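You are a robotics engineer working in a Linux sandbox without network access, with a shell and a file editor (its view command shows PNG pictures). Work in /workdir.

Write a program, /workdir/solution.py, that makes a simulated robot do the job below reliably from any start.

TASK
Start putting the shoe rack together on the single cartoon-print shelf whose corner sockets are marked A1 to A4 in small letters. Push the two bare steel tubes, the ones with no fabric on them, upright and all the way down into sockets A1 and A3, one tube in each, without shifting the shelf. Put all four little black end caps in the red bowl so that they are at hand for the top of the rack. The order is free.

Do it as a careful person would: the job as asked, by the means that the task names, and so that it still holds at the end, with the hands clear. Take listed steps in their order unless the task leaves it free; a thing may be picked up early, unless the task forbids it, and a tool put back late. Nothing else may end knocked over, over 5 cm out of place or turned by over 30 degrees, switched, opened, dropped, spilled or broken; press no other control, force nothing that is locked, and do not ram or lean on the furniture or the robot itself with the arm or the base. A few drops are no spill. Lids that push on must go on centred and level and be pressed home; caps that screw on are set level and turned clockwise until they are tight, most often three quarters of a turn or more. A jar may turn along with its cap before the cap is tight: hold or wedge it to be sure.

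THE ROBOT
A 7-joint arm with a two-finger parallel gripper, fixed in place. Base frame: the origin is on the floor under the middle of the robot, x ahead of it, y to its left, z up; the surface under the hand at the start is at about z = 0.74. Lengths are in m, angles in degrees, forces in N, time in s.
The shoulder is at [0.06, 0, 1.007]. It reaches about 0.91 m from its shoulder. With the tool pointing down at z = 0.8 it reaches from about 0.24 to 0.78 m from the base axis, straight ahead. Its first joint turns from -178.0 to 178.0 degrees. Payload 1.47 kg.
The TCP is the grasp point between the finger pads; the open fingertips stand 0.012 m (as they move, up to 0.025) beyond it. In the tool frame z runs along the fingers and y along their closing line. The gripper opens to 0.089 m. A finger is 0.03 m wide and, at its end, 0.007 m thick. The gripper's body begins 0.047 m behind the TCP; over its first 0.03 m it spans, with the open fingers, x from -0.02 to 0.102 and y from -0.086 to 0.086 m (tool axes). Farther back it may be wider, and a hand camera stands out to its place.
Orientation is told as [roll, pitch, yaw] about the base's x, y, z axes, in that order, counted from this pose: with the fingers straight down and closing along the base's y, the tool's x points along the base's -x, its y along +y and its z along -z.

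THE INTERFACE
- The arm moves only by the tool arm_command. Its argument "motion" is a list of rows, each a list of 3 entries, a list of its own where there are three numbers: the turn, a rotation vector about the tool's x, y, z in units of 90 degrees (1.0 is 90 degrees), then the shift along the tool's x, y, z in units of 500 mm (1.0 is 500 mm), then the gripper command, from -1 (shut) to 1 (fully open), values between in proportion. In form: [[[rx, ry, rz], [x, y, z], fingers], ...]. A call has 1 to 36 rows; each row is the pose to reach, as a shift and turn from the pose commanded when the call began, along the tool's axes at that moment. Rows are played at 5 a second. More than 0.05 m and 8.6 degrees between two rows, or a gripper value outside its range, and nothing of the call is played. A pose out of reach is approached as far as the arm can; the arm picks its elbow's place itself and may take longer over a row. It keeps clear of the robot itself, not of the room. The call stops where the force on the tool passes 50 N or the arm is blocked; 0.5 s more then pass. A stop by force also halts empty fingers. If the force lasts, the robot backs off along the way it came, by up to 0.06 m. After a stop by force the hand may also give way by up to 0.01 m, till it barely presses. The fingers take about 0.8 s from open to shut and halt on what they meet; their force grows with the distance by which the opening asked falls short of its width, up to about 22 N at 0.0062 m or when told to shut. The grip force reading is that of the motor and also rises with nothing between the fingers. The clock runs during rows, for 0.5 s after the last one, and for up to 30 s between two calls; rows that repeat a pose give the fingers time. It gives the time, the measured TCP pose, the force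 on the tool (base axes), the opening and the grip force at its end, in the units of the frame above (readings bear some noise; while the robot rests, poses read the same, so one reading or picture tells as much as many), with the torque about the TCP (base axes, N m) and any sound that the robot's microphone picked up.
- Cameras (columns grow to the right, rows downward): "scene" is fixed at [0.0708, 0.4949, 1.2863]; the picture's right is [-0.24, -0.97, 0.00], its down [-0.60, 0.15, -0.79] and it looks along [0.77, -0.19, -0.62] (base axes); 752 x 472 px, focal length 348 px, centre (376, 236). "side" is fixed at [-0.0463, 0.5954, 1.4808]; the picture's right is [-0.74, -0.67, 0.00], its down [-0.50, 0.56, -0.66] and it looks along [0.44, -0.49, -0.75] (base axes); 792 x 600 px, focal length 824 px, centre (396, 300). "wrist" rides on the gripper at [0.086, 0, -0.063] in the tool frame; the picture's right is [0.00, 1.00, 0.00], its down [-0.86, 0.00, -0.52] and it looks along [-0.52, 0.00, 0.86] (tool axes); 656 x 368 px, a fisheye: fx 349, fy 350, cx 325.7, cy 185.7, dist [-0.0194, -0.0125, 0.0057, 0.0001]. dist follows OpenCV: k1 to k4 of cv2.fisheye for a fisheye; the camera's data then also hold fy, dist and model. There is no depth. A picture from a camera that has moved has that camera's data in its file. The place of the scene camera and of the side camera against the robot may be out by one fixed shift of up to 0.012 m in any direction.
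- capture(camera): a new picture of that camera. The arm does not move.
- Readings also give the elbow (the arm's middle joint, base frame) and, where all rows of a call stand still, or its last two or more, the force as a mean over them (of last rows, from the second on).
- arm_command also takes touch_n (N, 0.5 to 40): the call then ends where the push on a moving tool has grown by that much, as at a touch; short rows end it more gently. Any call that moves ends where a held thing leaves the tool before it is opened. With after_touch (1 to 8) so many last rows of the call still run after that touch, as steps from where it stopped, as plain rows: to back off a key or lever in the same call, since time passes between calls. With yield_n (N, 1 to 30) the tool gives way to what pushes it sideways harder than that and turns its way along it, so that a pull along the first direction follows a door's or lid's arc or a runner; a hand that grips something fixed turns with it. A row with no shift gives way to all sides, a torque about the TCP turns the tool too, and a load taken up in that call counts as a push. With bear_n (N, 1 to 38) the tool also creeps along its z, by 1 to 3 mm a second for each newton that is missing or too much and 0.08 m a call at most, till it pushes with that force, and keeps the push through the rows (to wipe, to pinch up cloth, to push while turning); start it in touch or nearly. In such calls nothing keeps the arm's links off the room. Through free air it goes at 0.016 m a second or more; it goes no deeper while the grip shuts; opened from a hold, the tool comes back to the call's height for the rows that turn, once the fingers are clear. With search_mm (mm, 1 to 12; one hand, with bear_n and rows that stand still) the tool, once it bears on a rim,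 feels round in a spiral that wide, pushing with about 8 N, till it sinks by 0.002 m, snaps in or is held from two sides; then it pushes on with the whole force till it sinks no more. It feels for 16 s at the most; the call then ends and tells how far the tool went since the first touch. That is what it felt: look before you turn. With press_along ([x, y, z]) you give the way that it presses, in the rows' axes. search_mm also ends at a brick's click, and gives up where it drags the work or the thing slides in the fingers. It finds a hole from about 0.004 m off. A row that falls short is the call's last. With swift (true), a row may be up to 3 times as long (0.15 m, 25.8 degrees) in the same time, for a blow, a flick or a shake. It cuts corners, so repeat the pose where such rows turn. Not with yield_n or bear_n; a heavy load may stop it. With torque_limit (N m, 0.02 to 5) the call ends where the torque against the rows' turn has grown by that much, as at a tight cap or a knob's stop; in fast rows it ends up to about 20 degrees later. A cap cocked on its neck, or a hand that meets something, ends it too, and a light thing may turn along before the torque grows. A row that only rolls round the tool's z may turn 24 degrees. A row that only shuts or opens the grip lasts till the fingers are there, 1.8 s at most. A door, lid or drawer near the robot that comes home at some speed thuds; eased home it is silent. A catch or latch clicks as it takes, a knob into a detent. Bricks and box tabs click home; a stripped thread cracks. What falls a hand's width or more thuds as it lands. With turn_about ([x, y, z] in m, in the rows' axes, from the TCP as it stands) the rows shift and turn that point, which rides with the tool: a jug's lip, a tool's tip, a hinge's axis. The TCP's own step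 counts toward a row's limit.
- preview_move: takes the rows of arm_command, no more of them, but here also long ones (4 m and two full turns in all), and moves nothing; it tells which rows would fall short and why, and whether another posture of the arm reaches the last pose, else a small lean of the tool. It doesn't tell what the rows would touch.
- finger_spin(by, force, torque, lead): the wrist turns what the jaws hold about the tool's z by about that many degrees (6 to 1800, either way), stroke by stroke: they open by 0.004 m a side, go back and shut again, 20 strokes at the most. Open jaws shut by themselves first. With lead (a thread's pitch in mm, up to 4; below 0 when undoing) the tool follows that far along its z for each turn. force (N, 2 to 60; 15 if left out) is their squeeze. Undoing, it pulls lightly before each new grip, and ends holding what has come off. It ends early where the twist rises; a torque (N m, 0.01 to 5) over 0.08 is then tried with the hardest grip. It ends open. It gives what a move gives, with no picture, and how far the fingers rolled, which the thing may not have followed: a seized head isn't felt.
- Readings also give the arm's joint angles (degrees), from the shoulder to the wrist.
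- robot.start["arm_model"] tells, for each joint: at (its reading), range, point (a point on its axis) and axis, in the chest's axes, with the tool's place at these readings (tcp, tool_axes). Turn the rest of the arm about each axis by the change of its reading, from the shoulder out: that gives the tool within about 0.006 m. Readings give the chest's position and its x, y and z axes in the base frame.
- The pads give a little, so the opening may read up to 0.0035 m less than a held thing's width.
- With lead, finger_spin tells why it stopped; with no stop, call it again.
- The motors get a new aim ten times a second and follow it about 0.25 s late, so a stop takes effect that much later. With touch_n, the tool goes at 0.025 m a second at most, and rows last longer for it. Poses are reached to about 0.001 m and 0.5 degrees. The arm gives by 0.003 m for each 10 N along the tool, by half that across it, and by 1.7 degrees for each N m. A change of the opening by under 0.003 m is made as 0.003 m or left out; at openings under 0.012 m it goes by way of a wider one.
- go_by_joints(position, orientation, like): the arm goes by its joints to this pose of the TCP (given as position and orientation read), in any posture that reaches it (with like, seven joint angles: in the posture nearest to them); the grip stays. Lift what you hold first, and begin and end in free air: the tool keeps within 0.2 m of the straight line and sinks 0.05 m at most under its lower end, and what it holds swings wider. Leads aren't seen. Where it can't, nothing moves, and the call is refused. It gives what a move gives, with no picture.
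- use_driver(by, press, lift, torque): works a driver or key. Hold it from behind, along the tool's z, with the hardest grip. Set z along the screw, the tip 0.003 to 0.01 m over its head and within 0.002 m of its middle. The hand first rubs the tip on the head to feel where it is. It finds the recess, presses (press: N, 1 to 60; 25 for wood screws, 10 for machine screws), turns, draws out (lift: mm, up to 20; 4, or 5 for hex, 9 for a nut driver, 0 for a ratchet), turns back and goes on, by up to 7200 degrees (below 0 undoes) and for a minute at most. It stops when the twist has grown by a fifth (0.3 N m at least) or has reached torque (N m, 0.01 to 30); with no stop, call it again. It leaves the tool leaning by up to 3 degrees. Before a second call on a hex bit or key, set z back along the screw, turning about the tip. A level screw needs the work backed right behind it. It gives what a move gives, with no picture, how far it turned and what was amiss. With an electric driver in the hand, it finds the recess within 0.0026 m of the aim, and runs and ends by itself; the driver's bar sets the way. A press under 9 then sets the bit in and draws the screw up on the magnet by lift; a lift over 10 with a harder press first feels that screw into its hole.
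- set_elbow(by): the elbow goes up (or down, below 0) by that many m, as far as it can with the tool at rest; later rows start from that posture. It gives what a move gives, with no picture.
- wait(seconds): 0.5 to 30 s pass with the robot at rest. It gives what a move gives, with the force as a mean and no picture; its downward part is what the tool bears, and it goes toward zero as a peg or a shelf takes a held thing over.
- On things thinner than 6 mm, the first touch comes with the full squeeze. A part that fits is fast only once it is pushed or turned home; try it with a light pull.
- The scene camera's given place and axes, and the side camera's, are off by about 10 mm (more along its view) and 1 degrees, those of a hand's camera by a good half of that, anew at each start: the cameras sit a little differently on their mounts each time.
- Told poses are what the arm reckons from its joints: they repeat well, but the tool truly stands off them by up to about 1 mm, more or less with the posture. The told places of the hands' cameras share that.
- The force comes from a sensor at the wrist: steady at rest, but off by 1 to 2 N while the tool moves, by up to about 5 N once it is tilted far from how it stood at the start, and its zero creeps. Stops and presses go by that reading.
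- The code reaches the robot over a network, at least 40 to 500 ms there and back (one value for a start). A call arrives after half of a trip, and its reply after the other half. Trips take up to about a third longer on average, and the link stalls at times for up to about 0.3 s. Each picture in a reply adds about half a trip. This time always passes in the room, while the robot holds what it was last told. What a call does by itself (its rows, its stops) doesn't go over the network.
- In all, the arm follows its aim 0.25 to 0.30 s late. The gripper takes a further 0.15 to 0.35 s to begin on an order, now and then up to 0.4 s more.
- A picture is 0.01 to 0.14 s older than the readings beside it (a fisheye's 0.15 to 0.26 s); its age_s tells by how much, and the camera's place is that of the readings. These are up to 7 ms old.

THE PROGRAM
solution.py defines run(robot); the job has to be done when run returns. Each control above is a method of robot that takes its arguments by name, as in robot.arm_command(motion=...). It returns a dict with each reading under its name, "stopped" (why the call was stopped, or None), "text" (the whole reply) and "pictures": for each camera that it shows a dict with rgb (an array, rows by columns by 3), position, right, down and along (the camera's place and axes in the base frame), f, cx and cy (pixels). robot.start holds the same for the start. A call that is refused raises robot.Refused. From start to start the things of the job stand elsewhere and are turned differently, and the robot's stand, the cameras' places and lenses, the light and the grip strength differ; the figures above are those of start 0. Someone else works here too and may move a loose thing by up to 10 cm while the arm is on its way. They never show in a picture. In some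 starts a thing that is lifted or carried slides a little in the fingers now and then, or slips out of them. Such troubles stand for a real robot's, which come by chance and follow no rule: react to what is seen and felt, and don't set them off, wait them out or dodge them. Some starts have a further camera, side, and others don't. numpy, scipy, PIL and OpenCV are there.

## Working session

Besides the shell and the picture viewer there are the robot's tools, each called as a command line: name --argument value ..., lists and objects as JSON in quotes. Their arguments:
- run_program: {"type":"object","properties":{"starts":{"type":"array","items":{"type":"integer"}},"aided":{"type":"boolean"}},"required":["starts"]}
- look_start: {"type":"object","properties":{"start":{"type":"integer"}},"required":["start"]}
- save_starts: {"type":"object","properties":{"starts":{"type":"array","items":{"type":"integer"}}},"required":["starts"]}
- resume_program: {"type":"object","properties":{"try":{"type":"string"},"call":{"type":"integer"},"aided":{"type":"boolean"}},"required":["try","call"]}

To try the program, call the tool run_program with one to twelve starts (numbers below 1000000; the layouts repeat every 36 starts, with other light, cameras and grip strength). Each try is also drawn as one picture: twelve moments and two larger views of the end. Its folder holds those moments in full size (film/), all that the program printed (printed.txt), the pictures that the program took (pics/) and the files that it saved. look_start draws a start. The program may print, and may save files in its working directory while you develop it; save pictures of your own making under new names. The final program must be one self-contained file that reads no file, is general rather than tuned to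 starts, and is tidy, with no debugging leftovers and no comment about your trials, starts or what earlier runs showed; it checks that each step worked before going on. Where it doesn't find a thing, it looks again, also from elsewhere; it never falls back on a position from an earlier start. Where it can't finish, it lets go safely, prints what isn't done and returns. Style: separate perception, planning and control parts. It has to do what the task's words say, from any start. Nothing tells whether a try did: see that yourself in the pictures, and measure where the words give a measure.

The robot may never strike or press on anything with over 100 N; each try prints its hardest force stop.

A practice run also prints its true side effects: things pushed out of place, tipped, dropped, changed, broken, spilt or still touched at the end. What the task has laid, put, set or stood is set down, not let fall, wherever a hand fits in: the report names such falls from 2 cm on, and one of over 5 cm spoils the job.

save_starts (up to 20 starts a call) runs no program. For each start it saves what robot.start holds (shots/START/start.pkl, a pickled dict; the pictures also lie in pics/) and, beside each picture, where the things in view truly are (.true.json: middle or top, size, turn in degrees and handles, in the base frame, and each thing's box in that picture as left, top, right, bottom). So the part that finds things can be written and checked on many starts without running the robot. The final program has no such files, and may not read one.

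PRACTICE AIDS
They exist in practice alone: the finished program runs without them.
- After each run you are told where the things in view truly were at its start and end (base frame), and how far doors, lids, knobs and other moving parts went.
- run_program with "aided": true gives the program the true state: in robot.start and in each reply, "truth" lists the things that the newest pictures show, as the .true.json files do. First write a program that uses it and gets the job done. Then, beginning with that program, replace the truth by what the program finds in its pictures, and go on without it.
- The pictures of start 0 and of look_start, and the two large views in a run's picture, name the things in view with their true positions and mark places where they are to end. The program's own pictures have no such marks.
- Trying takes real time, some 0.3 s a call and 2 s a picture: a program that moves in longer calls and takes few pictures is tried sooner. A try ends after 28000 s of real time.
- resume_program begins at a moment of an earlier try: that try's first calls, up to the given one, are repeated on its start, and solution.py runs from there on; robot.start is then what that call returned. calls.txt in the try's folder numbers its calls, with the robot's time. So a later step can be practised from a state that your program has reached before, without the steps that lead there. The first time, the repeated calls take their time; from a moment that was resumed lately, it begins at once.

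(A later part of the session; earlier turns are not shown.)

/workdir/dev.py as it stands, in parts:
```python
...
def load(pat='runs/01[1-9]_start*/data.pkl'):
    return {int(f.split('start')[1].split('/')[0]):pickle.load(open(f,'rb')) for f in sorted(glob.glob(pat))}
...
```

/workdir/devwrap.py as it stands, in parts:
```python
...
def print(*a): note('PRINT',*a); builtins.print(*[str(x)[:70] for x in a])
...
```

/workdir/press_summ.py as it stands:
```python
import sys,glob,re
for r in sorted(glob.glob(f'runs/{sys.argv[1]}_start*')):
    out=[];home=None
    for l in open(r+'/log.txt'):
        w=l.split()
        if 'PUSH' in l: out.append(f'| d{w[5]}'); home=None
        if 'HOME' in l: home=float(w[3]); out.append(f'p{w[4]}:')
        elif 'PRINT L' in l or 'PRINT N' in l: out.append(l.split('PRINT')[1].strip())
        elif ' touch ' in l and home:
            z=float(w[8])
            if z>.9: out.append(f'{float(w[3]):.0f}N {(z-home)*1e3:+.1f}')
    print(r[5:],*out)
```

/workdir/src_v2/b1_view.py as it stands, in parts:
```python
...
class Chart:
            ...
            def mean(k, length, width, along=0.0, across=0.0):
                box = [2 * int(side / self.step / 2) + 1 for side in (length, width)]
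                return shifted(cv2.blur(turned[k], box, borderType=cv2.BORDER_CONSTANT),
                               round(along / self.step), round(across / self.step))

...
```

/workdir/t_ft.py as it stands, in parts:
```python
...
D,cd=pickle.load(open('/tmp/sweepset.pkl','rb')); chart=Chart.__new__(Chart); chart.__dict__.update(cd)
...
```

run_program --starts '[1016,1012,1013,1014,1015,1019,1022,1009]' --aided true

```text
start 1016: the program ran to its end; ended at 278 s after 180 calls; force stops 0; side effects: none; picture: runs/051_start1016/film.png
truly, at the start (base frame, m): short steel tube middle [0.482, 0.312, 0.745], turned -160.0 degrees; socket marked A1 top [0.62, 0.084, 0.76], turned 5.0 degrees; short steel tube middle [0.327, 0.217, 0.745], turned 8.0 degrees; socket marked A3 top [0.583, 0.506, 0.76], turned 5.0 degrees; end cap middle [0.407, 0.391, 0.748], turned 147.0 degrees; plastic bowl middle [0.454, -0.048, 0.764], turned 168.0 degrees; end cap middle [0.323, 0.279, 0.748], turned -66.0 degrees; end cap middle [0.415, 0.485, 0.748], turned 176.0 degrees; end cap middle [0.356, 0.462, 0.748], turned -102.0 degrees
truly, at the end (base frame, m): short steel tube middle [0.62, 0.092, 0.842], turned 53.0 degrees; socket marked A1 top [0.62, 0.092, 0.76], turned 2.0 degrees; short steel tube middle [0.606, 0.516, 0.845], turned -160.0 degrees; socket marked A3 top [0.603, 0.515, 0.76], turned 2.0 degrees; end cap middle [0.407, 0.391, 0.748], turned 147.0 degrees; plastic bowl middle [0.454, -0.048, 0.764], turned 168.0 degrees; end cap middle [0.323, 0.279, 0.748], turned -66.0 degrees; end cap middle [0.415, 0.485, 0.748], turned 176.0 degrees; end cap middle [0.356, 0.462, 0.748], turned -102.0 degrees; A-marked shoe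 rack shelf middle [0.726, 0.308, 0.759], turned 2.0 degrees; side panel tube middle [0.562, 0.727, 0.745], turned -85.0 degrees; side panel tube middle [0.622, 0.747, 0.747], turned -96.0 degrees; side panel tube middle [0.647, 0.746, 0.747], turned -108.0 degrees; side panel middle [0.675, 0.737, 0.741], its own corners [[0.564, 0.788, 0.741], [0.575, 0.667, 0.741], [0.785, 0.685, 0.745], [0.775, 0.807, 0.745]], 100% lying open; side panel tube middle [0.581, 0.753, 0.746], turned -89.0 degrees; side panel middle [0.753, 0.711, 0.747], its own corners [[0.672, 0.802, 0.743], [0.635, 0.686, 0.743], [0.833, 0.62, 0.75], [0.872, 0.736, 0.75]], 100% lying open
Done: the tubes stand in A1 and A3 and the caps are in the bowl.

start 1012: the program ran to its end; ended at 281 s after 173 calls; force stops 0; side effects: none; picture: runs/051_start1012/film.png
truly, at the start (base frame, m): short steel tube middle [0.327, 0.421, 0.745], turned 88.0 degrees; socket marked A1 top [0.62, 0.084, 0.76], turned 5.0 degrees; short steel tube middle [0.29, 0.396, 0.745], turned -85.0 degrees; socket marked A3 top [0.583, 0.506, 0.76], turned 5.0 degrees; end cap middle [0.469, 0.371, 0.748], turned -124.0 degrees; plastic bowl middle [0.425, 0.145, 0.764], turned -175.0 degrees; end cap middle [0.407, 0.361, 0.748], turned -102.0 degrees; end cap middle [0.545, 0.524, 0.748], turned -175.0 degrees; end cap middle [0.394, 0.476, 0.748], turned 36.0 degrees; A-marked shoe rack shelf middle [0.715, 0.305, 0.759], turned 5.0 degrees
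truly, at the end (base frame, m): short steel tube middle [0.62, 0.084, 0.842], turned 23.0 degrees; socket marked A1 top [0.62, 0.084, 0.76], turned 5.0 degrees; short steel tube middle [0.585, 0.506, 0.842], turned -125.0 degrees; socket marked A3 top [0.584, 0.506, 0.76], turned 5.0 degrees; end cap middle [0.469, 0.371, 0.748], turned -124.0 degrees; plastic bowl middle [0.425, 0.145, 0.764], turned -175.0 degrees; end cap middle [0.407, 0.361, 0.748], turned -102.0 degrees; end cap middle [0.545, 0.524, 0.748], turned -175.0 degrees; end cap middle [0.394, 0.476, 0.748], turned 36.0 degrees; A-marked shoe rack shelf middle [0.716, 0.305, 0.759], turned 5.0 degrees; side panel tube middle [0.562, 0.727, 0.745], turned -85.0 degrees; side panel tube middle [0.622, 0.747, 0.747], turned -96.0 degrees; side panel tube middle [0.647, 0.746, 0.747], turned -108.0 degrees; side panel tube middle [0.581, 0.753, 0.746], turned -89.0 degrees; side panel middle [0.675, 0.737, 0.741], its own corners [[0.564, 0.788, 0.741], [0.575, 0.667, 0.741], [0.785, 0.685, 0.745], [0.775, 0.807, 0.745]], 100% lying open; side panel middle [0.753, 0.711, 0.747], its own corners [[0.672, 0.802, 0.743], [0.635, 0.686, 0.743], [0.833, 0.62, 0.75], [0.872, 0.736, 0.75]], 100% lying open
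Done: the tubes stand in A1 and A3 and the caps are in the bowl.

start 1013: the program ran to its end; ended at 300 s after 202 calls; force stops 0; side effects: none; picture: runs/051_start1013/film.png
truly, at the start (base frame, m): short steel tube middle [0.49, 0.371, 0.745], turned 135.0 degrees; socket marked A1 top [0.697, 0.321, 0.76], turned 50.0 degrees; short steel tube middle [0.436, 0.214, 0.745], turned 72.0 degrees; socket marked A3 top [0.373, 0.593, 0.76], turned 50.0 degrees; end cap middle [0.356, 0.384, 0.748], turned -95.0 degrees; plastic bowl middle [0.594, 0.161, 0.764], turned 101.0 degrees; end cap middle [0.172, 0.349, 0.748], turned -125.0 degrees; end cap middle [0.254, 0.528, 0.748], turned 40.0 degrees; end cap middle [0.163, 0.491, 0.748], turned -19.0 degrees; A-marked shoe rack shelf middle [0.608, 0.544, 0.759], turned 50.0 degrees
truly, at the end (base frame, m): short steel tube middle [0.698, 0.321, 0.842], turned 3.0 degrees; socket marked A1 top [0.697, 0.321, 0.76], turned 50.0 degrees; short steel tube middle [0.373, 0.593, 0.842], turned 70.0 degrees; socket marked A3 top [0.373, 0.593, 0.76], turned 50.0 degrees; end cap middle [0.356, 0.384, 0.748], turned -95.0 degrees; plastic bowl middle [0.594, 0.161, 0.764], turned 101.0 degrees; end cap middle [0.172, 0.349, 0.748], turned -125.0 degrees; end cap middle [0.254, 0.528, 0.748], turned 40.0 degrees; end cap middle [0.163, 0.491, 0.748], turned -19.0 degrees; A-marked shoe rack shelf middle [0.608, 0.544, 0.759], turned 50.0 degrees; B-marked shoe rack shelf middle [0.991, 0.404, 0.835], turned -37.0 degrees; C-marked shoe rack shelf middle [0.979, 0.413, 0.797], turned -37.0 degrees; D-marked shoe rack shelf middle [0.991, 0.404, 0.759], turned -37.0 degrees
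Done: the tubes stand in A1 and A3 and the caps are in the bowl.

start 1014: the program ran to its end; ended at 350 s after 175 calls; force stops 0; side effects: none; picture: runs/051_start1014/film.png
truly, at the start (base frame, m): short steel tube middle [0.521, 0.453, 0.745], turned -77.0 degrees; socket marked A1 top [0.62, 0.084, 0.76], turned 5.0 degrees; short steel tube middle [0.378, 0.314, 0.745], turned 76.0 degrees; socket marked A3 top [0.583, 0.506, 0.76], turned 5.0 degrees; end cap middle [0.466, 0.413, 0.748], turned -101.0 degrees; plastic bowl middle [0.417, 0.085, 0.764], turned -26.0 degrees; end cap middle [0.32, 0.389, 0.748], turned 31.0 degrees; end cap middle [0.465, 0.564, 0.748], turned 112.0 degrees; end cap middle [0.335, 0.537, 0.748], turned -126.0 degrees
truly, at the end (base frame, m): short steel tube middle [0.62, 0.083, 0.842], turned 18.0 degrees; socket marked A1 top [0.62, 0.083, 0.76], turned 5.0 degrees; short steel tube middle [0.583, 0.505, 0.842], turned 58.0 degrees; socket marked A3 top [0.583, 0.505, 0.76], turned 5.0 degrees; end cap middle [0.466, 0.413, 0.748], turned -101.0 degrees; plastic bowl middle [0.417, 0.085, 0.764], turned -26.0 degrees; end cap middle [0.32, 0.389, 0.748], turned 31.0 degrees; end cap middle [0.465, 0.564, 0.748], turned 112.0 degrees; end cap middle [0.335, 0.537, 0.748], turned -126.0 degrees; A-marked shoe rack shelf middle [0.715, 0.304, 0.759], turned 5.0 degrees; side panel tube middle [0.562, 0.727, 0.745], turned -85.0 degrees; side panel tube middle [0.622, 0.747, 0.747], turned -96.0 degrees; side panel tube middle [0.581, 0.753, 0.746], turned -89.0 degrees; side panel tube middle [0.647, 0.746, 0.747], turned -108.0 degrees; side panel middle [0.675, 0.737, 0.741],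 its own corners [[0.564, 0.788, 0.741], [0.575, 0.667, 0.741], [0.785, 0.685, 0.745], [0.775, 0.807, 0.745]], 100% lying open; side panel middle [0.753, 0.711, 0.747], its own corners [[0.672, 0.802, 0.743], [0.635, 0.686, 0.743], [0.833, 0.62, 0.75], [0.872, 0.736, 0.75]], 100% lying open
Done: the tubes stand in A1 and A3 and the caps are in the bowl.

start 1015: the program ran to its end; ended at 284 s after 183 calls; force stops 0; side effects: none; picture: runs/051_start1015/film.png
truly, at the start (base frame, m): short steel tube middle [0.561, 0.38, 0.745], turned -92.0 degrees; socket marked A1 top [0.67, 0.034, 0.76], turned 5.0 degrees; short steel tube middle [0.416, 0.191, 0.745], turned 103.0 degrees; socket marked A3 top [0.633, 0.456, 0.76], turned 5.0 degrees; end cap middle [0.463, 0.383, 0.748], turned -42.0 degrees; plastic bowl middle [0.524, 0.027, 0.764], turned 3.0 degrees; end cap middle [0.424, 0.303, 0.748], turned -168.0 degrees; end cap middle [0.446, 0.475, 0.748], turned 31.0 degrees; end cap middle [0.384, 0.448, 0.748], turned -173.0 degrees; A-marked shoe rack shelf middle [0.765, 0.255, 0.759], turned 5.0 degrees
truly, at the end (base frame, m): short steel tube middle [0.669, 0.036, 0.842], turned 180.0 degrees; socket marked A1 top [0.669, 0.036, 0.76], turned 5.0 degrees; short steel tube middle [0.634, 0.458, 0.842], turned 56.0 degrees; socket marked A3 top [0.634, 0.458, 0.76], turned 5.0 degrees; end cap middle [0.463, 0.383, 0.748], turned -42.0 degrees; plastic bowl middle [0.524, 0.027, 0.764], turned 3.0 degrees; end cap middle [0.424, 0.303, 0.748], turned -168.0 degrees; end cap middle [0.446, 0.475, 0.748], turned 31.0 degrees; end cap middle [0.384, 0.448, 0.748], turned -173.0 degrees; A-marked shoe rack shelf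 middle [0.765, 0.256, 0.759], turned 5.0 degrees; B-marked shoe rack shelf middle [0.936, -0.115, 0.835], turned -82.0 degrees; C-marked shoe rack shelf middle [0.934, -0.1, 0.797], turned -82.0 degrees; D-marked shoe rack shelf middle [0.936, -0.115, 0.759], turned -82.0 degrees
Done: the tubes stand in A1 and A3 and the caps are in the bowl.

start 1019: the program ran to its end; ended at 290 s after 184 calls; force stops 0; side effects: none; picture: runs/051_start1019/film.png
truly, at the start (base frame, m): short steel tube middle [0.394, 0.269, 0.745], turned -171.0 degrees; socket marked A1 top [0.62, 0.084, 0.76], turned 5.0 degrees; short steel tube middle [0.289, 0.314, 0.745], turned -94.0 degrees; socket marked A3 top [0.583, 0.506, 0.76], turned 5.0 degrees; end cap middle [0.409, 0.367, 0.748], turned 27.0 degrees; plastic bowl middle [0.442, 0.048, 0.764], turned 92.0 degrees; end cap middle [0.355, 0.383, 0.748], turned 127.0 degrees; end cap middle [0.398, 0.435, 0.748], turned -62.0 degrees; end cap middle [0.3, 0.538, 0.748], turned -121.0 degrees
truly, at the end (base frame, m): short steel tube middle [0.621, 0.084, 0.842], turned -169.0 degrees; socket marked A1 top [0.621, 0.084, 0.76], turned 5.0 degrees; short steel tube middle [0.584, 0.506, 0.842], turned -134.0 degrees; socket marked A3 top [0.584, 0.506, 0.76], turned 5.0 degrees; end cap middle [0.409, 0.367, 0.748], turned 27.0 degrees; plastic bowl middle [0.442, 0.048, 0.764], turned 92.0 degrees; end cap middle [0.355, 0.383, 0.748], turned 127.0 degrees; end cap middle [0.398, 0.435, 0.748], turned -62.0 degrees; end cap middle [0.3, 0.538, 0.748], turned -121.0 degrees; A-marked shoe rack shelf middle [0.716, 0.305, 0.759], turned 5.0 degrees; B-marked shoe rack shelf middle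 [0.886, -0.065, 0.835], turned -82.0 degrees; C-marked shoe rack shelf middle [0.884, -0.05, 0.797], turned -82.0 degrees; D-marked shoe rack shelf middle [0.886, -0.065, 0.759], turned -82.0 degrees
Done: the tubes stand in A1 and A3 and the caps are in the bowl.

start 1022: the program ran to its end; ended at 350 s after 180 calls; force stops 0; side effects: none; picture: runs/051_start1022/film.png
truly, at the start (base frame, m): short steel tube middle [0.504, 0.179, 0.745], turned 174.0 degrees; socket marked A1 top [0.67, 0.034, 0.76], turned 5.0 degrees; short steel tube middle [0.328, 0.328, 0.745], turned -83.0 degrees; socket marked A3 top [0.633, 0.456, 0.76], turned 5.0 degrees; end cap middle [0.442, 0.304, 0.748], turned -60.0 degrees; plastic bowl middle [0.506, -0.029, 0.764], turned 171.0 degrees; end cap middle [0.375, 0.364, 0.748], turned 23.0 degrees; end cap middle [0.454, 0.406, 0.748], turned 120.0 degrees; end cap middle [0.333, 0.474, 0.748], turned -143.0 degrees
truly, at the end (base frame, m): short steel tube middle [0.67, 0.034, 0.842], turned -174.0 degrees; socket marked A1 top [0.67, 0.034, 0.76], turned 5.0 degrees; short steel tube middle [0.634, 0.456, 0.842], turned -117.0 degrees; socket marked A3 top [0.634, 0.456, 0.76], turned 5.0 degrees; end cap middle [0.442, 0.304, 0.748], turned -60.0 degrees; plastic bowl middle [0.506, -0.029, 0.764], turned 171.0 degrees; end cap middle [0.375, 0.364, 0.748], turned 23.0 degrees; end cap middle [0.454, 0.406, 0.748], turned 120.0 degrees; end cap middle [0.333, 0.474, 0.748], turned -143.0 degrees; A-marked shoe rack shelf middle [0.765, 0.255, 0.759], turned 5.0 degrees; B-marked shoe rack shelf middle [0.936, -0.115, 0.835], turned -82.0 degrees; C-marked shoe rack shelf middle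 [0.934, -0.1, 0.797], turned -82.0 degrees; D-marked shoe rack shelf middle [0.936, -0.115, 0.759], turned -82.0 degrees
Done: the tubes stand in A1 and A3 and the caps are in the bowl.

start 1009: the program ran to its end; ended at 266 s after 166 calls; force stops 0; side effects: none; picture: runs/051_start1009/film.png
truly, at the start (base frame, m): short steel tube middle [0.375, 0.34, 0.745], turned 55.0 degrees; socket marked A1 top [0.626, 0.392, 0.76], turned 50.0 degrees; short steel tube middle [0.346, 0.174, 0.745], turned 133.0 degrees; socket marked A3 top [0.302, 0.664, 0.76], turned 50.0 degrees; end cap middle [0.261, 0.471, 0.748], turned 133.0 degrees; plastic bowl middle [0.63, 0.195, 0.764], turned -180.0 degrees; end cap middle [0.234, 0.36, 0.748], turned -106.0 degrees; end cap middle [0.315, 0.569, 0.748], turned 113.0 degrees; end cap middle [0.216, 0.488, 0.748], turned -48.0 degrees
truly, at the end (base frame, m): short steel tube middle [0.625, 0.389, 0.842], turned 3.0 degrees; socket marked A1 top [0.625, 0.389, 0.76], turned 50.0 degrees; short steel tube middle [0.302, 0.662, 0.842], turned 59.0 degrees; socket marked A3 top [0.302, 0.662, 0.76], turned 50.0 degrees; end cap middle [0.261, 0.471, 0.748], turned 133.0 degrees; plastic bowl middle [0.63, 0.195, 0.764], turned -180.0 degrees; end cap middle [0.234, 0.36, 0.748], turned -106.0 degrees; end cap middle [0.315, 0.569, 0.748], turned 113.0 degrees; end cap middle [0.216, 0.488, 0.748], turned -48.0 degrees; A-marked shoe rack shelf middle [0.537, 0.613, 0.759], turned 50.0 degrees; B-marked shoe rack shelf middle [0.92, 0.475, 0.835], turned -37.0 degrees; C-marked shoe rack shelf middle [0.908, 0.484, 0.797], turned -37.0 degrees; D-marked shoe rack shelf middle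 [0.92, 0.475, 0.759], turned -37.0 degrees
Done: the tubes stand in A1 and A3 and the caps are in the bowl.
```

```bash
cd /workdir && python3 press_summ.py 051; grep -vE "likeliest|locate_bowl|caps_in|read_mark" runs/051_start1016/log.txt | cut -c1-200
```

```text
051_start1009 | d18.3 p-10: 2N -1.8 18N -1.8 2N -2.2 | d18.3 p-10: 2N -1.6 18N -1.7 2N -2.1
051_start1012 | d18.2 p0: 2N -1.2 18N -1.1 2N -1.1 | d17.7 p-20: 2N -1.9 18N -2.6 2N -2.9
051_start1013 | d17.7 p0: 2N +0.1 18N -0.3 2N -0.2 | d17.1 p-10: 2N +0.4 18N -0.5 2N -0.9
051_start1014 | d17.8 p0: 2N +0.0 18N -0.8 2N -0.8 | d17.8 p-20: 2N -1.1 18N -1.7 2N -2.4
051_start1015 | d17.9 p-20: 2N -1.8 18N -1.8 2N -2.6 | d18.0 p0: 2N -0.7 18N -1.2 2N -1.2
051_start1016 | d18.1 p0: 2N +1.2 18N +0.6 2N +0.6 | d16.3 p-20: 2N +2.8 18N +0.5 2N +1.0
051_start1019 | d17.8 p-20: 2N -1.2 18N -1.8 2N -1.7 | d18.1 p0: 2N +0.1 18N -0.8 2N -0.4
051_start1022 | d17.3 p-20: 2N -0.6 18N -1.8 2N -2.1 | d18.0 p0: 2N -0.7 18N -0.5 2N -0.7
[43 v8] camera_place [ 86.   -1.  -65.7]
[55 v9] locate_socket 0.9072 [-0.9  2.7  0. ] err [-0.   0.7]
[60 v10] locate_socket 0.9214 [6.  2.7 0. ] err [-0.4  0.4]
[100 v12] locate_tube 0.3675 [4.9 1.9 0. ] 0.0000 err [-3.1  1.6]
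[100 v12] locate_tube 0.3719 [7.8 2.3 0. ] -1.5000 err [-0.1  2.1]
[104 v13] locate_tube 0.3735 [-6.3  1.1  0. ] 0.0000 err [-3.2 -0.1]
[104 v13] locate_tube 0.3867 [-2.5  0.3  0. ] 0.0000 err [ 0.6 -0.9]
[104 v13] GRASPS 30 [(0.7, 369, 0.032), (1.2, 369, 0.032), (1.2, 369, 0.032)] [13.0, 33.0, 17.0, 113.0, 6.0, 78.0, -162.0]
[111 v14] locate_tube 0.4055 [-2.2  2.5  0. ] 0.0000 err [-1.6  1.6]
[115 v15] locate_tube 0.4967 [ 1.1 -0.5  0. ] 0.0000 err [-0.5  1. ]
[118 v15] touch 2.0000 True from 0.7810 to 0.7688 F [-0.2, -0.3, 0.9] w 0.0320
[131 v16] locate_socket 0.7532 [ 2.1 -0.9  0. ] err [ 2.1 -0.2]
[140 v19] sight_tip 0.6693 [329.8  79.1] [328.3  74.6]
[146 v19] touch 2.0000 True from 0.8884 to 0.8739 F [0.3, -0.2, -0.2] w 0.0100
[147 v20] point_at_level [49.3  0.7 87. ] -44.1939 c [-8.2  0.1 27.9] true c [-6.8 -1.5 27. ] tilt 91 foot 0.778
[151 v21] locate_socket 0.8597 [0.9 0.  0. ] err [ 3.  -0.2]
[155 v21] touch 2.0000 False from 0.8780 to 0.8696 F [0.2, 0.0, -0.8] w 0.0100
[157 v21] touch 12.0000 False from 0.8696 to 0.8606 F [0.4, -0.4, 3.8] w 0.0100
[159 v21] touch 8.2000 True from 0.8606 to 0.8565 F [-0.2, -0.1, 0.0] w 0.0100
[159 v21] PUSH True depth 18.1 pitch -44.6000
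[160 v21] MOVED short ste [621.  83. 843.] call 106 arm_command [601.6  95.8 856.6]
[166 v21] HOME 0.9500 0
[174 v21] touch 2.0000 True from 0.9643 to 0.9512 F [0.3, -0.4, 0.9] w 0.0000
[178 v21] touch 18.0000 True from 0.9512 to 0.9506 F [-0.8, -0.4, 1.9] w 0.0000
[181 v21] touch 2.0000 True from 0.9576 to 0.9506 F [-0.4, -0.3, 0.5] w 0.0000
[183 v21] GRASPS 21 [(1.7, 380, 0.032), (1.9, 380, 0.032), (2.7, 380, 0.024)] [26.0, 69.0, 15.0, 47.0, -2.0, 109.0, -162.0]
[192 v22] locate_tube 0.4583 [-0.4 -0.1  0. ] 0.0000 err [-0.5  2. ]
[196 v23] locate_tube 0.5253 [-1.9  0.1  0. ] 0.0000 err [-2.4  2. ]
[200 v23] touch 2.0000 True from 0.7818 to 0.7695 F [-0.1, 0.0, 1.0] w 0.0320
[212 v24] locate_socket 0.7161 [4.2 0.  0. ] err [3.8 2.4]
[219 v27] sight_tip 0.6185 [328.5 118. ] [328.5 115. ]
[225 v27] touch 2.0000 True from 0.8686 to 0.8559 F [-0.1, -0.3, 0.6] w 0.0100
[226 v28] point_at_level [34.1  0.  77.2] -40.9781 c [-20.   -0.   14.9] true c [-19.9  -1.5  15. ] tilt 91 foot 0.778
[230 v29] locate_socket 0.7889 [-0.3  0.3  0. ] err [3.5 2.7]
[236 v29] touch 2.0000 False from 0.8611 to 0.8536 F [0.1, -0.5, 0.3] w 0.0100
[238 v29] touch 12.0000 False from 0.8536 to 0.8464 F [-0.7, -0.8, 6.2] w 0.0100
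[240 v29] touch 5.8000 True from 0.8464 to 0.8447 F [-0.5, -0.5, 0.2] w 0.0100
[241 v29] MOVED short ste [620.  85. 842.] call 162 arm_command [565.2 506.3 842.8]
[243 v29] touch 12.0000 True from 0.8440 to 0.8428 F [-0.5, -0.5, -0.4] w 0.0100
[244 v29] MOVED A-marked  [715. 307. 759.] call 164 arm_command [564.7 508.3 840.6]
[246 v29] touch 12.0000 True from 0.8420 to 0.8406 F [-0.6, -0.8, 0.4] w 0.0100
[246 v29] MOVED short ste [621.  90. 842.] call 165 arm_command [579.6 510.9 844.9]
[246 v29] MOVED A-marked  [723. 307. 759.] call 165 arm_command [579.6 510.9 844.9]
[251 v29] touch 12.0000 True from 0.8449 to 0.8442 F [-0.8, -0.3, 1.1] w 0.0100
[251 v29] MOVED A-marked  [725. 308. 759.] call 167 arm_command [584.2 513.  845.5]
[252 v29] MOVED short ste [621.  92. 842.] call 168 arm_command [585.7 513.4 844.5]
[255 v29] touch 12.0000 True from 0.8455 to 0.8445 F [-0.6, -0.4, 1.2] w 0.0100
[255 v29] PUSH True depth 16.3 pitch -35.0000
[256 v29] MOVED short ste [606. 516. 847.] call 170 arm_command [584.3 512.7 844.1]
[261 v29] HOME 0.9523 -20
[268 v29] touch 2.0000 True from 0.9666 to 0.9551 F [-0.5, -0.5, 1.1] w 0.0000
[268 v29] MOVED short ste [608. 517. 845.] call 177 arm_command [607.  517.7 952.8]
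[274 v29] touch 18.0000 True from 0.9551 to 0.9528 F [-1.4, -0.8, 2.4] w 0.0000
[277 v29] touch 2.0000 True from 0.9598 to 0.9533 F [-0.9, -0.5, 1.1] w 0.0000
[277 v29] MOVED short ste [606. 516. 845.] call 180 arm_command [605.2 515.3 991.8]
[278 v29] PRINT Done: the tubes stand in A1 and A3 and the caps are in the bowl.
[278 v29] cpu 43.6850
```

View /workdir/runs/051_start1016/film.png

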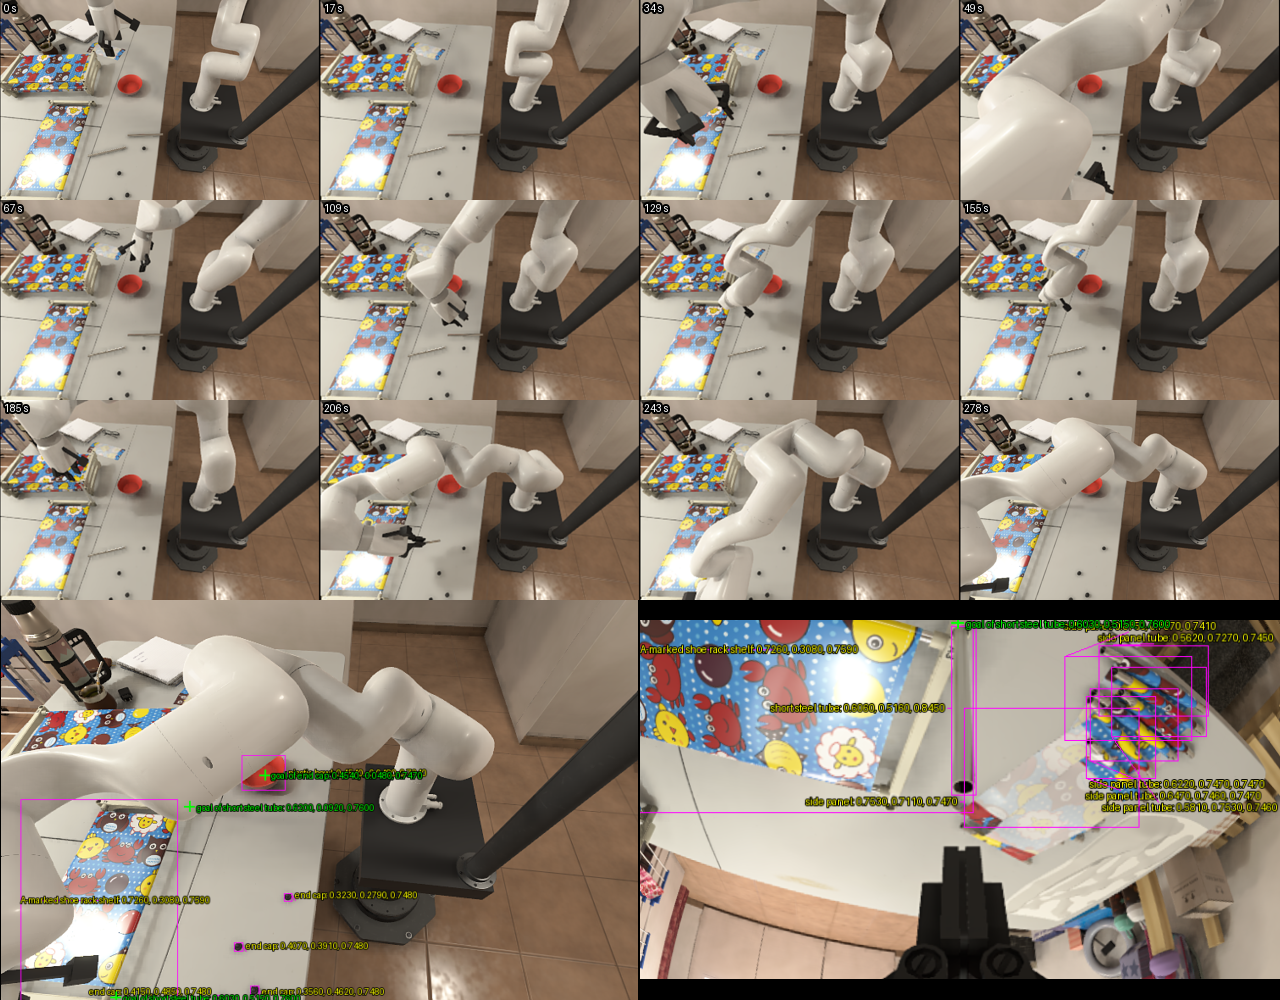

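```bash
cd /workdir && cat > t_leanstat.py <<'E'
import glob,re,pickle,numpy as np,sys
num=lambda s:[float(x) for x in re.findall(r'-?\d+\.?\d*',s)]
rows=[]
for r in sorted(glob.glob('runs/0[2-5]*_start*/log.txt')):
    L=open(r).read().split('\n')
    if not any('PUSH' in l for l in L) and int(r[5:8])<28: continue
    try: D=pickle.load(open(r.replace('log.txt','data.pkl'),'rb'))['data']
    except Exception: continue
    first=None
    for i,l in enumerate(L):
        if 'sight_tip' in l: px=num(l.split('sight_tip')[1])
        if 'point_at_level' in l and 'true c' in l:
            v=int(re.search(r'v(\d+)\]',l).group(1)); a=num(l.split('point_at_level')[1])
            prev=[x for x in L[max(0,i-6):i] if 'locate_socket' in x]; nxt=[x for x in L[i:i+4] if 'locate_socket' in x]
            if not prev or not nxt: continue
            s1=num(prev[-1].split('locate_socket')[1]); s2=num(nxt[0].split('locate_socket')[1])
            o=D[v]['reading']['orientation']; h=np.array([np.cos(np.radians(o[2])),np.sin(np.radians(o[2]))])
            bias=(np.array(s1[1:3])+s2[1:3])@h
            tip=np.array(a[:3]); Lg=np.hypot(tip[0]+13,tip[2]-23)
            push=[x for x in L[i:i+40] if 'PUSH' in x]
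            rows.append((r[5:-8],o[1],a[3],Lg,bias,np.array(s2[4:6])@h if len(s2)>5 else np.nan,a[10],(a[7]-a[9])*.707,px[2]-px[4],num(push[0].split('PUSH')[1]) if push else []))
for x in rows:
    if len(sys.argv)>1 or abs(x[2]+45)>2 or abs(x[6]-90.5)>1: print(f'{x[0]:15s} hand {x[1]:.1f} est {x[2]:.1f} L {x[3]:.0f} bias {x[4]:+.1f} trueerr {x[5]:+.1f} corr {x[2]-np.degrees(x[4]/x[3]):.1f} tilt {x[6]:.0f} clat {x[7]:.1f} dpx {x[8]:+.0f}',x[9])
A=np.array([x[1:9] for x in rows if abs(x[6]-90.5)<1 and abs(x[1]+45)<1.5])
print(len(rows),len(A),'est',A[:,1].mean(),A[:,1].std())
for k in (.5,1): c=A[:,1]-k*np.degrees(A[:,3]/A[:,2]); print('corr',k,c.mean(),c.std())
c=A[:,1]-np.degrees(A[:,4]/A[:,2]); print('true corr',np.nanmean(c),np.nanstd(c)); print('L',np.histogram(A[:,2],[60,75,85,95,105,125])[0])
E
python3 t_leanstat.py | cut -c1-150
```

```text
028_start46     hand -45.0 est -47.1 L 91 bias -3.0 trueerr -3.4 corr -45.2 tilt 90 clat -24.0 dpx -6 []
029_start113    hand -45.2 est -42.9 L 90 bias +2.6 trueerr +2.4 corr -44.6 tilt 91 clat -23.7 dpx +4 []
030_start116    hand -45.0 est -45.6 L 71 bias -0.1 trueerr +0.9 corr -45.5 tilt 89 clat -23.4 dpx -3 []
030_start74     hand -45.0 est -42.3 L 84 bias -0.2 trueerr -0.6 corr -42.2 tilt 92 clat -24.7 dpx +17 []
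030_start74     hand -45.0 est -44.4 L 86 bias -0.6 trueerr -0.4 corr -44.0 tilt 92 clat -23.4 dpx +9 []
030_start87     hand -45.2 est -40.7 L 91 bias +3.0 trueerr +2.4 corr -42.6 tilt 93 clat -23.7 dpx +8 []
030_start87     hand -45.0 est -42.7 L 91 bias +2.0 trueerr +2.7 corr -44.0 tilt 90 clat -23.8 dpx +3 []
032_start82     hand -45.0 est -42.9 L 91 bias +1.8 trueerr +2.7 corr -44.1 tilt 90 clat -24.2 dpx +2 []
035_start111    hand -44.9 est -45.0 L 59 bias +1.9 trueerr +3.6 corr -46.8 tilt 86 clat -25.8 dpx +2 []
035_start145    hand -45.1 est -47.6 L 60 bias -7.5 trueerr -3.5 corr -40.5 tilt 90 clat -24.0 dpx -2 []
035_start149    hand -44.9 est -42.5 L 60 bias +1.2 trueerr +1.3 corr -43.7 tilt 90 clat -24.5 dpx +4 []
035_start54     hand -45.1 est -41.5 L 110 bias +0.3 trueerr +0.7 corr -41.7 tilt 93 clat -25.0 dpx +8 []
035_start54     hand -45.9 est -50.0 L 62 bias -0.4 trueerr -1.0 corr -49.6 tilt 91 clat -19.9 dpx -5 []
038_start147    hand -41.4 est -39.5 L 111 bias +3.9 trueerr +3.3 corr -41.5 tilt 86 clat -23.5 dpx +3 [15.6, -42.7]
038_start147    hand -50.7 est -47.0 L 71 bias +4.2 trueerr +4.5 corr -50.4 tilt 96 clat -24.2 dpx +2 [18.2, -47.5]
038_start152    hand -41.5 est -40.2 L 90 bias +0.6 trueerr +1.1 corr -40.6 tilt 86 clat -23.8 dpx +3 [18.9, -46.0]
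038_start152    hand -50.8 est -49.4 L 70 bias -1.2 trueerr +1.5 corr -48.5 tilt 95 clat -23.1 dpx +1 [17.3, -49.6]
038_start181    hand -41.5 est -40.9 L 89 bias +0.4 trueerr +0.9 corr -41.1 tilt 87 clat -23.8 dpx +2 [15.4, -37.9]
038_start181    hand -50.6 est -49.9 L 68 bias +3.0 trueerr +0.5 corr -52.4 tilt 96 clat -23.7 dpx +5 [15.2, -51.0]
038_start90     hand -41.6 est -41.6 L 92 bias -1.0 trueerr -0.7 corr -41.0 tilt 87 clat -24.4 dpx -5 [19.2, -47.5]
038_start90     hand -50.7 est -54.4 L 69 bias -7.9 trueerr -2.7 corr -47.9 tilt 96 clat -25.0 dpx -2 [18.0, -51.3]
039_start126    hand -41.5 est -40.0 L 92 bias +1.1 trueerr +1.3 corr -40.7 tilt 87 clat -23.8 dpx -0 [16.1, -42.9]
039_start126    hand -51.0 est -48.6 L 71 bias -0.0 trueerr +2.1 corr -48.5 tilt 96 clat -25.1 dpx +1 [17.3, -45.9]
039_start185    hand -41.4 est -41.1 L 89 bias +2.3 trueerr +1.6 corr -42.6 tilt 86 clat -23.4 dpx +3 [17.0, -44.0]
039_start185    hand -50.6 est -49.8 L 71 bias +1.3 trueerr +2.8 corr -50.9 tilt 95 clat -23.5 dpx -0 [16.3, -51.0]
039_start217    hand -41.5 est -41.1 L 88 bias -0.3 trueerr -0.2 corr -40.9 tilt 86 clat -23.8 dpx +5 [16.1, -44.6]
039_start217    hand -50.8 est -51.0 L 74 bias -0.3 trueerr -0.3 corr -50.8 tilt 96 clat -23.0 dpx -8 [17.0, -48.4]
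040_start55     hand -46.1 est -41.2 L 87 bias +0.6 trueerr +1.0 corr -41.5 tilt 95 clat -24.0 dpx +14 [20.3, -42.0]
040_start56     hand -46.1 est -44.0 L 89 bias +1.8 trueerr +1.1 corr -45.1 tilt 92 clat -24.0 dpx +5 [17.8, -43.9]
040_start56     hand -45.9 est -44.1 L 90 bias +1.6 trueerr +0.9 corr -45.1 tilt 93 clat -22.9 dpx +4 [18.4, -44.7]
040_start57     hand -46.1 est -42.9 L 86 bias +0.6 trueerr +1.8 corr -43.3 tilt 93 clat -23.8 dpx +14 [17.7, -43.0]
040_start57     hand -40.6 est -41.5 L 88 bias +0.6 trueerr +1.3 corr -41.9 tilt 90 clat -23.4 dpx -0 [18.0, -41.9]
040_start59     hand -46.0 est -45.2 L 86 bias +0.9 trueerr +0.0 corr -45.8 tilt 92 clat -23.1 dpx +8 [18.1, -45.6]
041_start362    hand -45.9 est -47.5 L 88 bias -2.7 trueerr -4.5 corr -45.7 tilt 91 clat -22.6 dpx +1 [16.7, -47.7]
041_start362    hand -45.8 est -46.6 L 85 bias -1.2 trueerr -2.4 corr -45.8 tilt 92 clat -23.9 dpx +8 [18.1, -47.2]
041_start363    hand -46.1 est -43.5 L 89 bias -1.5 trueerr -0.8 corr -42.5 tilt 95 clat -23.9 dpx +6 [18.7, -43.5]
041_start364    hand -46.0 est -44.4 L 90 bias +0.6 trueerr +1.4 corr -44.8 tilt 92 clat -23.5 dpx +4 [18.0, -44.6]
041_start366    hand -46.1 est -46.0 L 88 bias -0.9 trueerr -0.4 corr -45.4 tilt 92 clat -23.0 dpx +4 [18.4, -46.3]
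041_start371    hand -46.0 est -43.8 L 87 bias -0.6 trueerr +0.6 corr -43.4 tilt 93 clat -23.5 dpx +10 [18.1, -44.2]
041_start373    hand -46.0 est -42.3 L 90 bias +0.8 trueerr +0.9 corr -42.8 tilt 94 clat -24.2 dpx +7 [18.1, -42.7]
041_start373    hand -46.0 est -42.4 L 87 bias +1.2 trueerr +1.3 corr -43.2 tilt 94 clat -23.1 dpx +12 [18.6, -43.0]
051_start1013   hand -39.8 est -40.1 L 87 bias +3.8 trueerr +3.7 corr -42.6 tilt 89 clat -24.7 dpx +0 [17.7, -42.7]
051_start1013   hand -40.4 est -40.6 L 90 bias +3.0 trueerr +3.4 corr -42.5 tilt 90 clat -23.3 dpx +0 [17.1, -40.9]
051_start1014   hand -46.0 est -41.7 L 91 bias +1.6 trueerr +2.7 corr -42.7 tilt 93 clat -23.3 dpx +5 [17.8, -42.2]
051_start1015   hand -46.0 est -43.2 L 90 bias -1.0 trueerr +1.0 corr -42.6 tilt 93 clat -24.5 dpx +5 [18.0, -43.5]
051_start1016   hand -46.5 est -41.0 L 72 bias +3.9 trueerr +3.9 corr -44.1 tilt 91 clat -24.7 dpx +3 [16.3, -35.0]
051_start1019   hand -46.0 est -41.3 L 89 bias +1.3 trueerr +1.4 corr -42.2 tilt 94 clat -25.2 dpx +11 [18.1, -41.8]
051_start1022   hand -45.8 est -44.2 L 90 bias +0.8 trueerr +2.0 corr -44.7 tilt 92 clat -23.3 dpx +2 [18.0, -44.7]
127 87 est -44.89075862068966 1.2472154223637573
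corr 0.5 -44.895864076767026 1.0843225260456226
corr 1 -44.90096953284441 1.2453356258150567
true corr -45.223343510017806 0.84328988473941
L [ 4  1 73  0  6]
```

```bash
cd /workdir && cat scen_lean.py; grep -c PUSH runs/0*/log.txt | grep -v ":0" | cut -c6-8 | uniq -c | tr '\n' ' '
```

```text
_tg=Planner.tube_grasps
def _g(self,tube):
    want=AHEADS[len([s for s in self.world.sockets.values() if s.filled])]
    found=_tg(self,tube)
    def ahead(g): return (g.p+g.R@np.array([-FINGER_HALF_WIDTH,0,FINGER_REACH])-tube.p)@heading(g.yaw)+TUBE_LENGTH/2
    found=sorted(found,key=lambda f:(abs(ahead(f[1])-want)>.004,f[0])); note('AHEAD',ahead(found[0][1])); return found
Planner.tube_grasps=_g
AHEADS=(.09,.07)
_up=upright_pitch
def upright_pitch(tip): return _up(tip)+(4.5,-4.5)[len(JOB.filled())]
Job.likely_caps=lambda self:[] 
Job.peek_round_bowl=lambda self:[]
_step=Job.step
Job.step=lambda self: True if len(self.filled())==2 and all(s.home for s in self.world.sockets.values()) else _step(self)
      4 038       3 039       8 040      12 041       2 043       3 045       1 048       1 050       8 051 
```

```bash
cd /workdir; ls; wc -l src/*.py; cat mk.sh; diff -r src_v7 src
```

```text
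__pycache__
_a.py
aided_job.py
ba.py
collect_job.py
dev.py
devwrap.py
ed.py
exp_head.py
final_v7.py
lib.py
log.txt
mk.sh
pics
press_summ.py
runs
scen_ahead.py
scen_bowl.py
scen_lean.py
scen_only.py
scen_ret.py
scen_trace.py
scen_tubes.py
sheet.py
shelfset.pkl
shots
solution.py
src
src_v1
src_v2
src_v3
src_v4
src_v5
src_v6
src_v7
start0
summ.sh
t_bowl.py
t_cal.py
t_cam2.py
t_cam3.py
t_cam4.py
t_ft.py
t_leanstat.py
t_loc.py
t_moved.py
t_row.py
t_sh2.py
t_sh3.py
t_sh4.py
t_shelf.py
t_shift.py
t_shset.py
t_shvar.py
t_slip.py
t_survey.py
t_sweepset.py
t_tilt.py
t_tubeset.py
t_tubeshow.py
t_way.py
tab.py
tubeset.pkl
view
  165 src/a_head.py
  209 src/b1_view.py
   54 src/b2_find.py
  119 src/b3_close.py
  379 src/c_planning.py
  115 src/d_control.py
  548 src/e_job.py
 1589 total
#!/bin/bash
cd /workdir; cat src/*.py > solution.py; [ "$1" = final ] || cat devwrap.py >> solution.py; python3 -m py_compile solution.py
diff -r src_v7/c_planning.py src/c_planning.py
100a101,105
> def cap_hang(pitch):
>     """How far below the upright hand's TCP a cap reaches that was taken at this pitch."""
>     return CAP_HANG + CAP_RADIUS * abs(np.sin(np.radians(pitch)))
> 
> 
256,258c261,264
<             for pitch in (0, 20, -20, 35):
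<                 edge = np.array([-0.6 * FINGER_HALF_WIDTH * np.sign(pitch), 0.0, FINGER_REACH])
<                 lift = 0.4 * FINGER_HALF_WIDTH * abs(np.sin(np.radians(pitch)))
---
>             for pitch in (0, 20, -20, 35, 50):
>                 inset = 0.4 * FINGER_HALF_WIDTH * np.cos(np.radians(pitch))  # from the fingers' lowest corner
>                 edge = np.array([(inset - FINGER_HALF_WIDTH) * np.sign(pitch), 0.0, FINGER_REACH])
>                 lift = inset * abs(np.sin(np.radians(pitch)))
313c319,322
<         """The pose, as upright as the arm's reach allows, with the shut fingertips flat on a tube's top."""
---
>         """The pose, as upright as the arm's reach allows, with the shut fingertips on a tube's top.
> 
>         Leaning fingertips meet the near side of its rim, and are set to do so close to their low edge.
>         """
315a325
>             contact = np.array([FINGER_HALF_WIDTH - 0.004 if pitch else TUBE_RADIUS, 0.0, FINGER_REACH])
317c327,328
<                 pose = Pose.placing(np.array([0.0, 0.0, FINGER_REACH]), top, self.kin.azimuth(top) + turn, pitch)
---
>                 yaw = self.kin.azimuth(top) + turn
>                 pose = Pose.placing(contact, top - TUBE_RADIUS * heading(yaw), yaw, pitch)
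diff -r src_v7/e_job.py src/e_job.py
129c129
<         return sorted((thing for thing in found if 0.14 < gap(thing.p, self.kin.shoulder) < 0.8
---
>         return sorted((thing for thing in found if 0.14 < gap(thing.p, self.kin.shoulder) < 0.85
253a254
>         """Takes a cap by its stem; gives how far it will hang below the TCP."""
272a274
>         return cap_hang(grasp.pitch)
287c289
<     def carry_cap(self):
---
>     def carry_cap(self, hang):
292c294
<         over = Pose(world.bowl + (CAP_HANG + 0.016) * UP, yaw)
---
>         over = Pose(world.bowl + (hang + 0.016) * UP, yaw)
300c302
<     def place_cap(self):
---
>     def place_cap(self, hang):
303c305
<         floor = world.table + BOWL_FLOOR + CAP_HANG
---
>         floor = world.table + BOWL_FLOOR + hang
305c307
<             view = self.centre_over_bowl(CAP_HANG + 0.005)
---
>             view = self.centre_over_bowl(hang + 0.005)
319c321
<             self.check(arm.shift(at_height((0, 0), world.bowl[2] + CAP_HANG + 0.005 - arm.aim_p[2]), 0.01))
---
>             self.check(arm.shift(at_height((0, 0), world.bowl[2] + hang + 0.005 - arm.aim_p[2]), 0.01))
449d450
<         socket.p = at_height(arm.point(TUBE_GRIP), socket.p[2])
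451a453
>         socket.p = at_height(arm.point(TUBE_GRIP), socket.p[2])
467c469
<                 arm.move(arm.pose.raised(0.008), 0.004)
---
>                 arm.move(home.raised(arm.p[2] - home.p[2] + 0.008), 0.004)
478,480c480,482
<         self.seek(self.pick_cap, cap)
<         self.carry_cap()
<         self.place_cap()
---
>         hang = self.seek(self.pick_cap, cap)
>         self.carry_cap(hang)
>         self.place_cap(hang)
```

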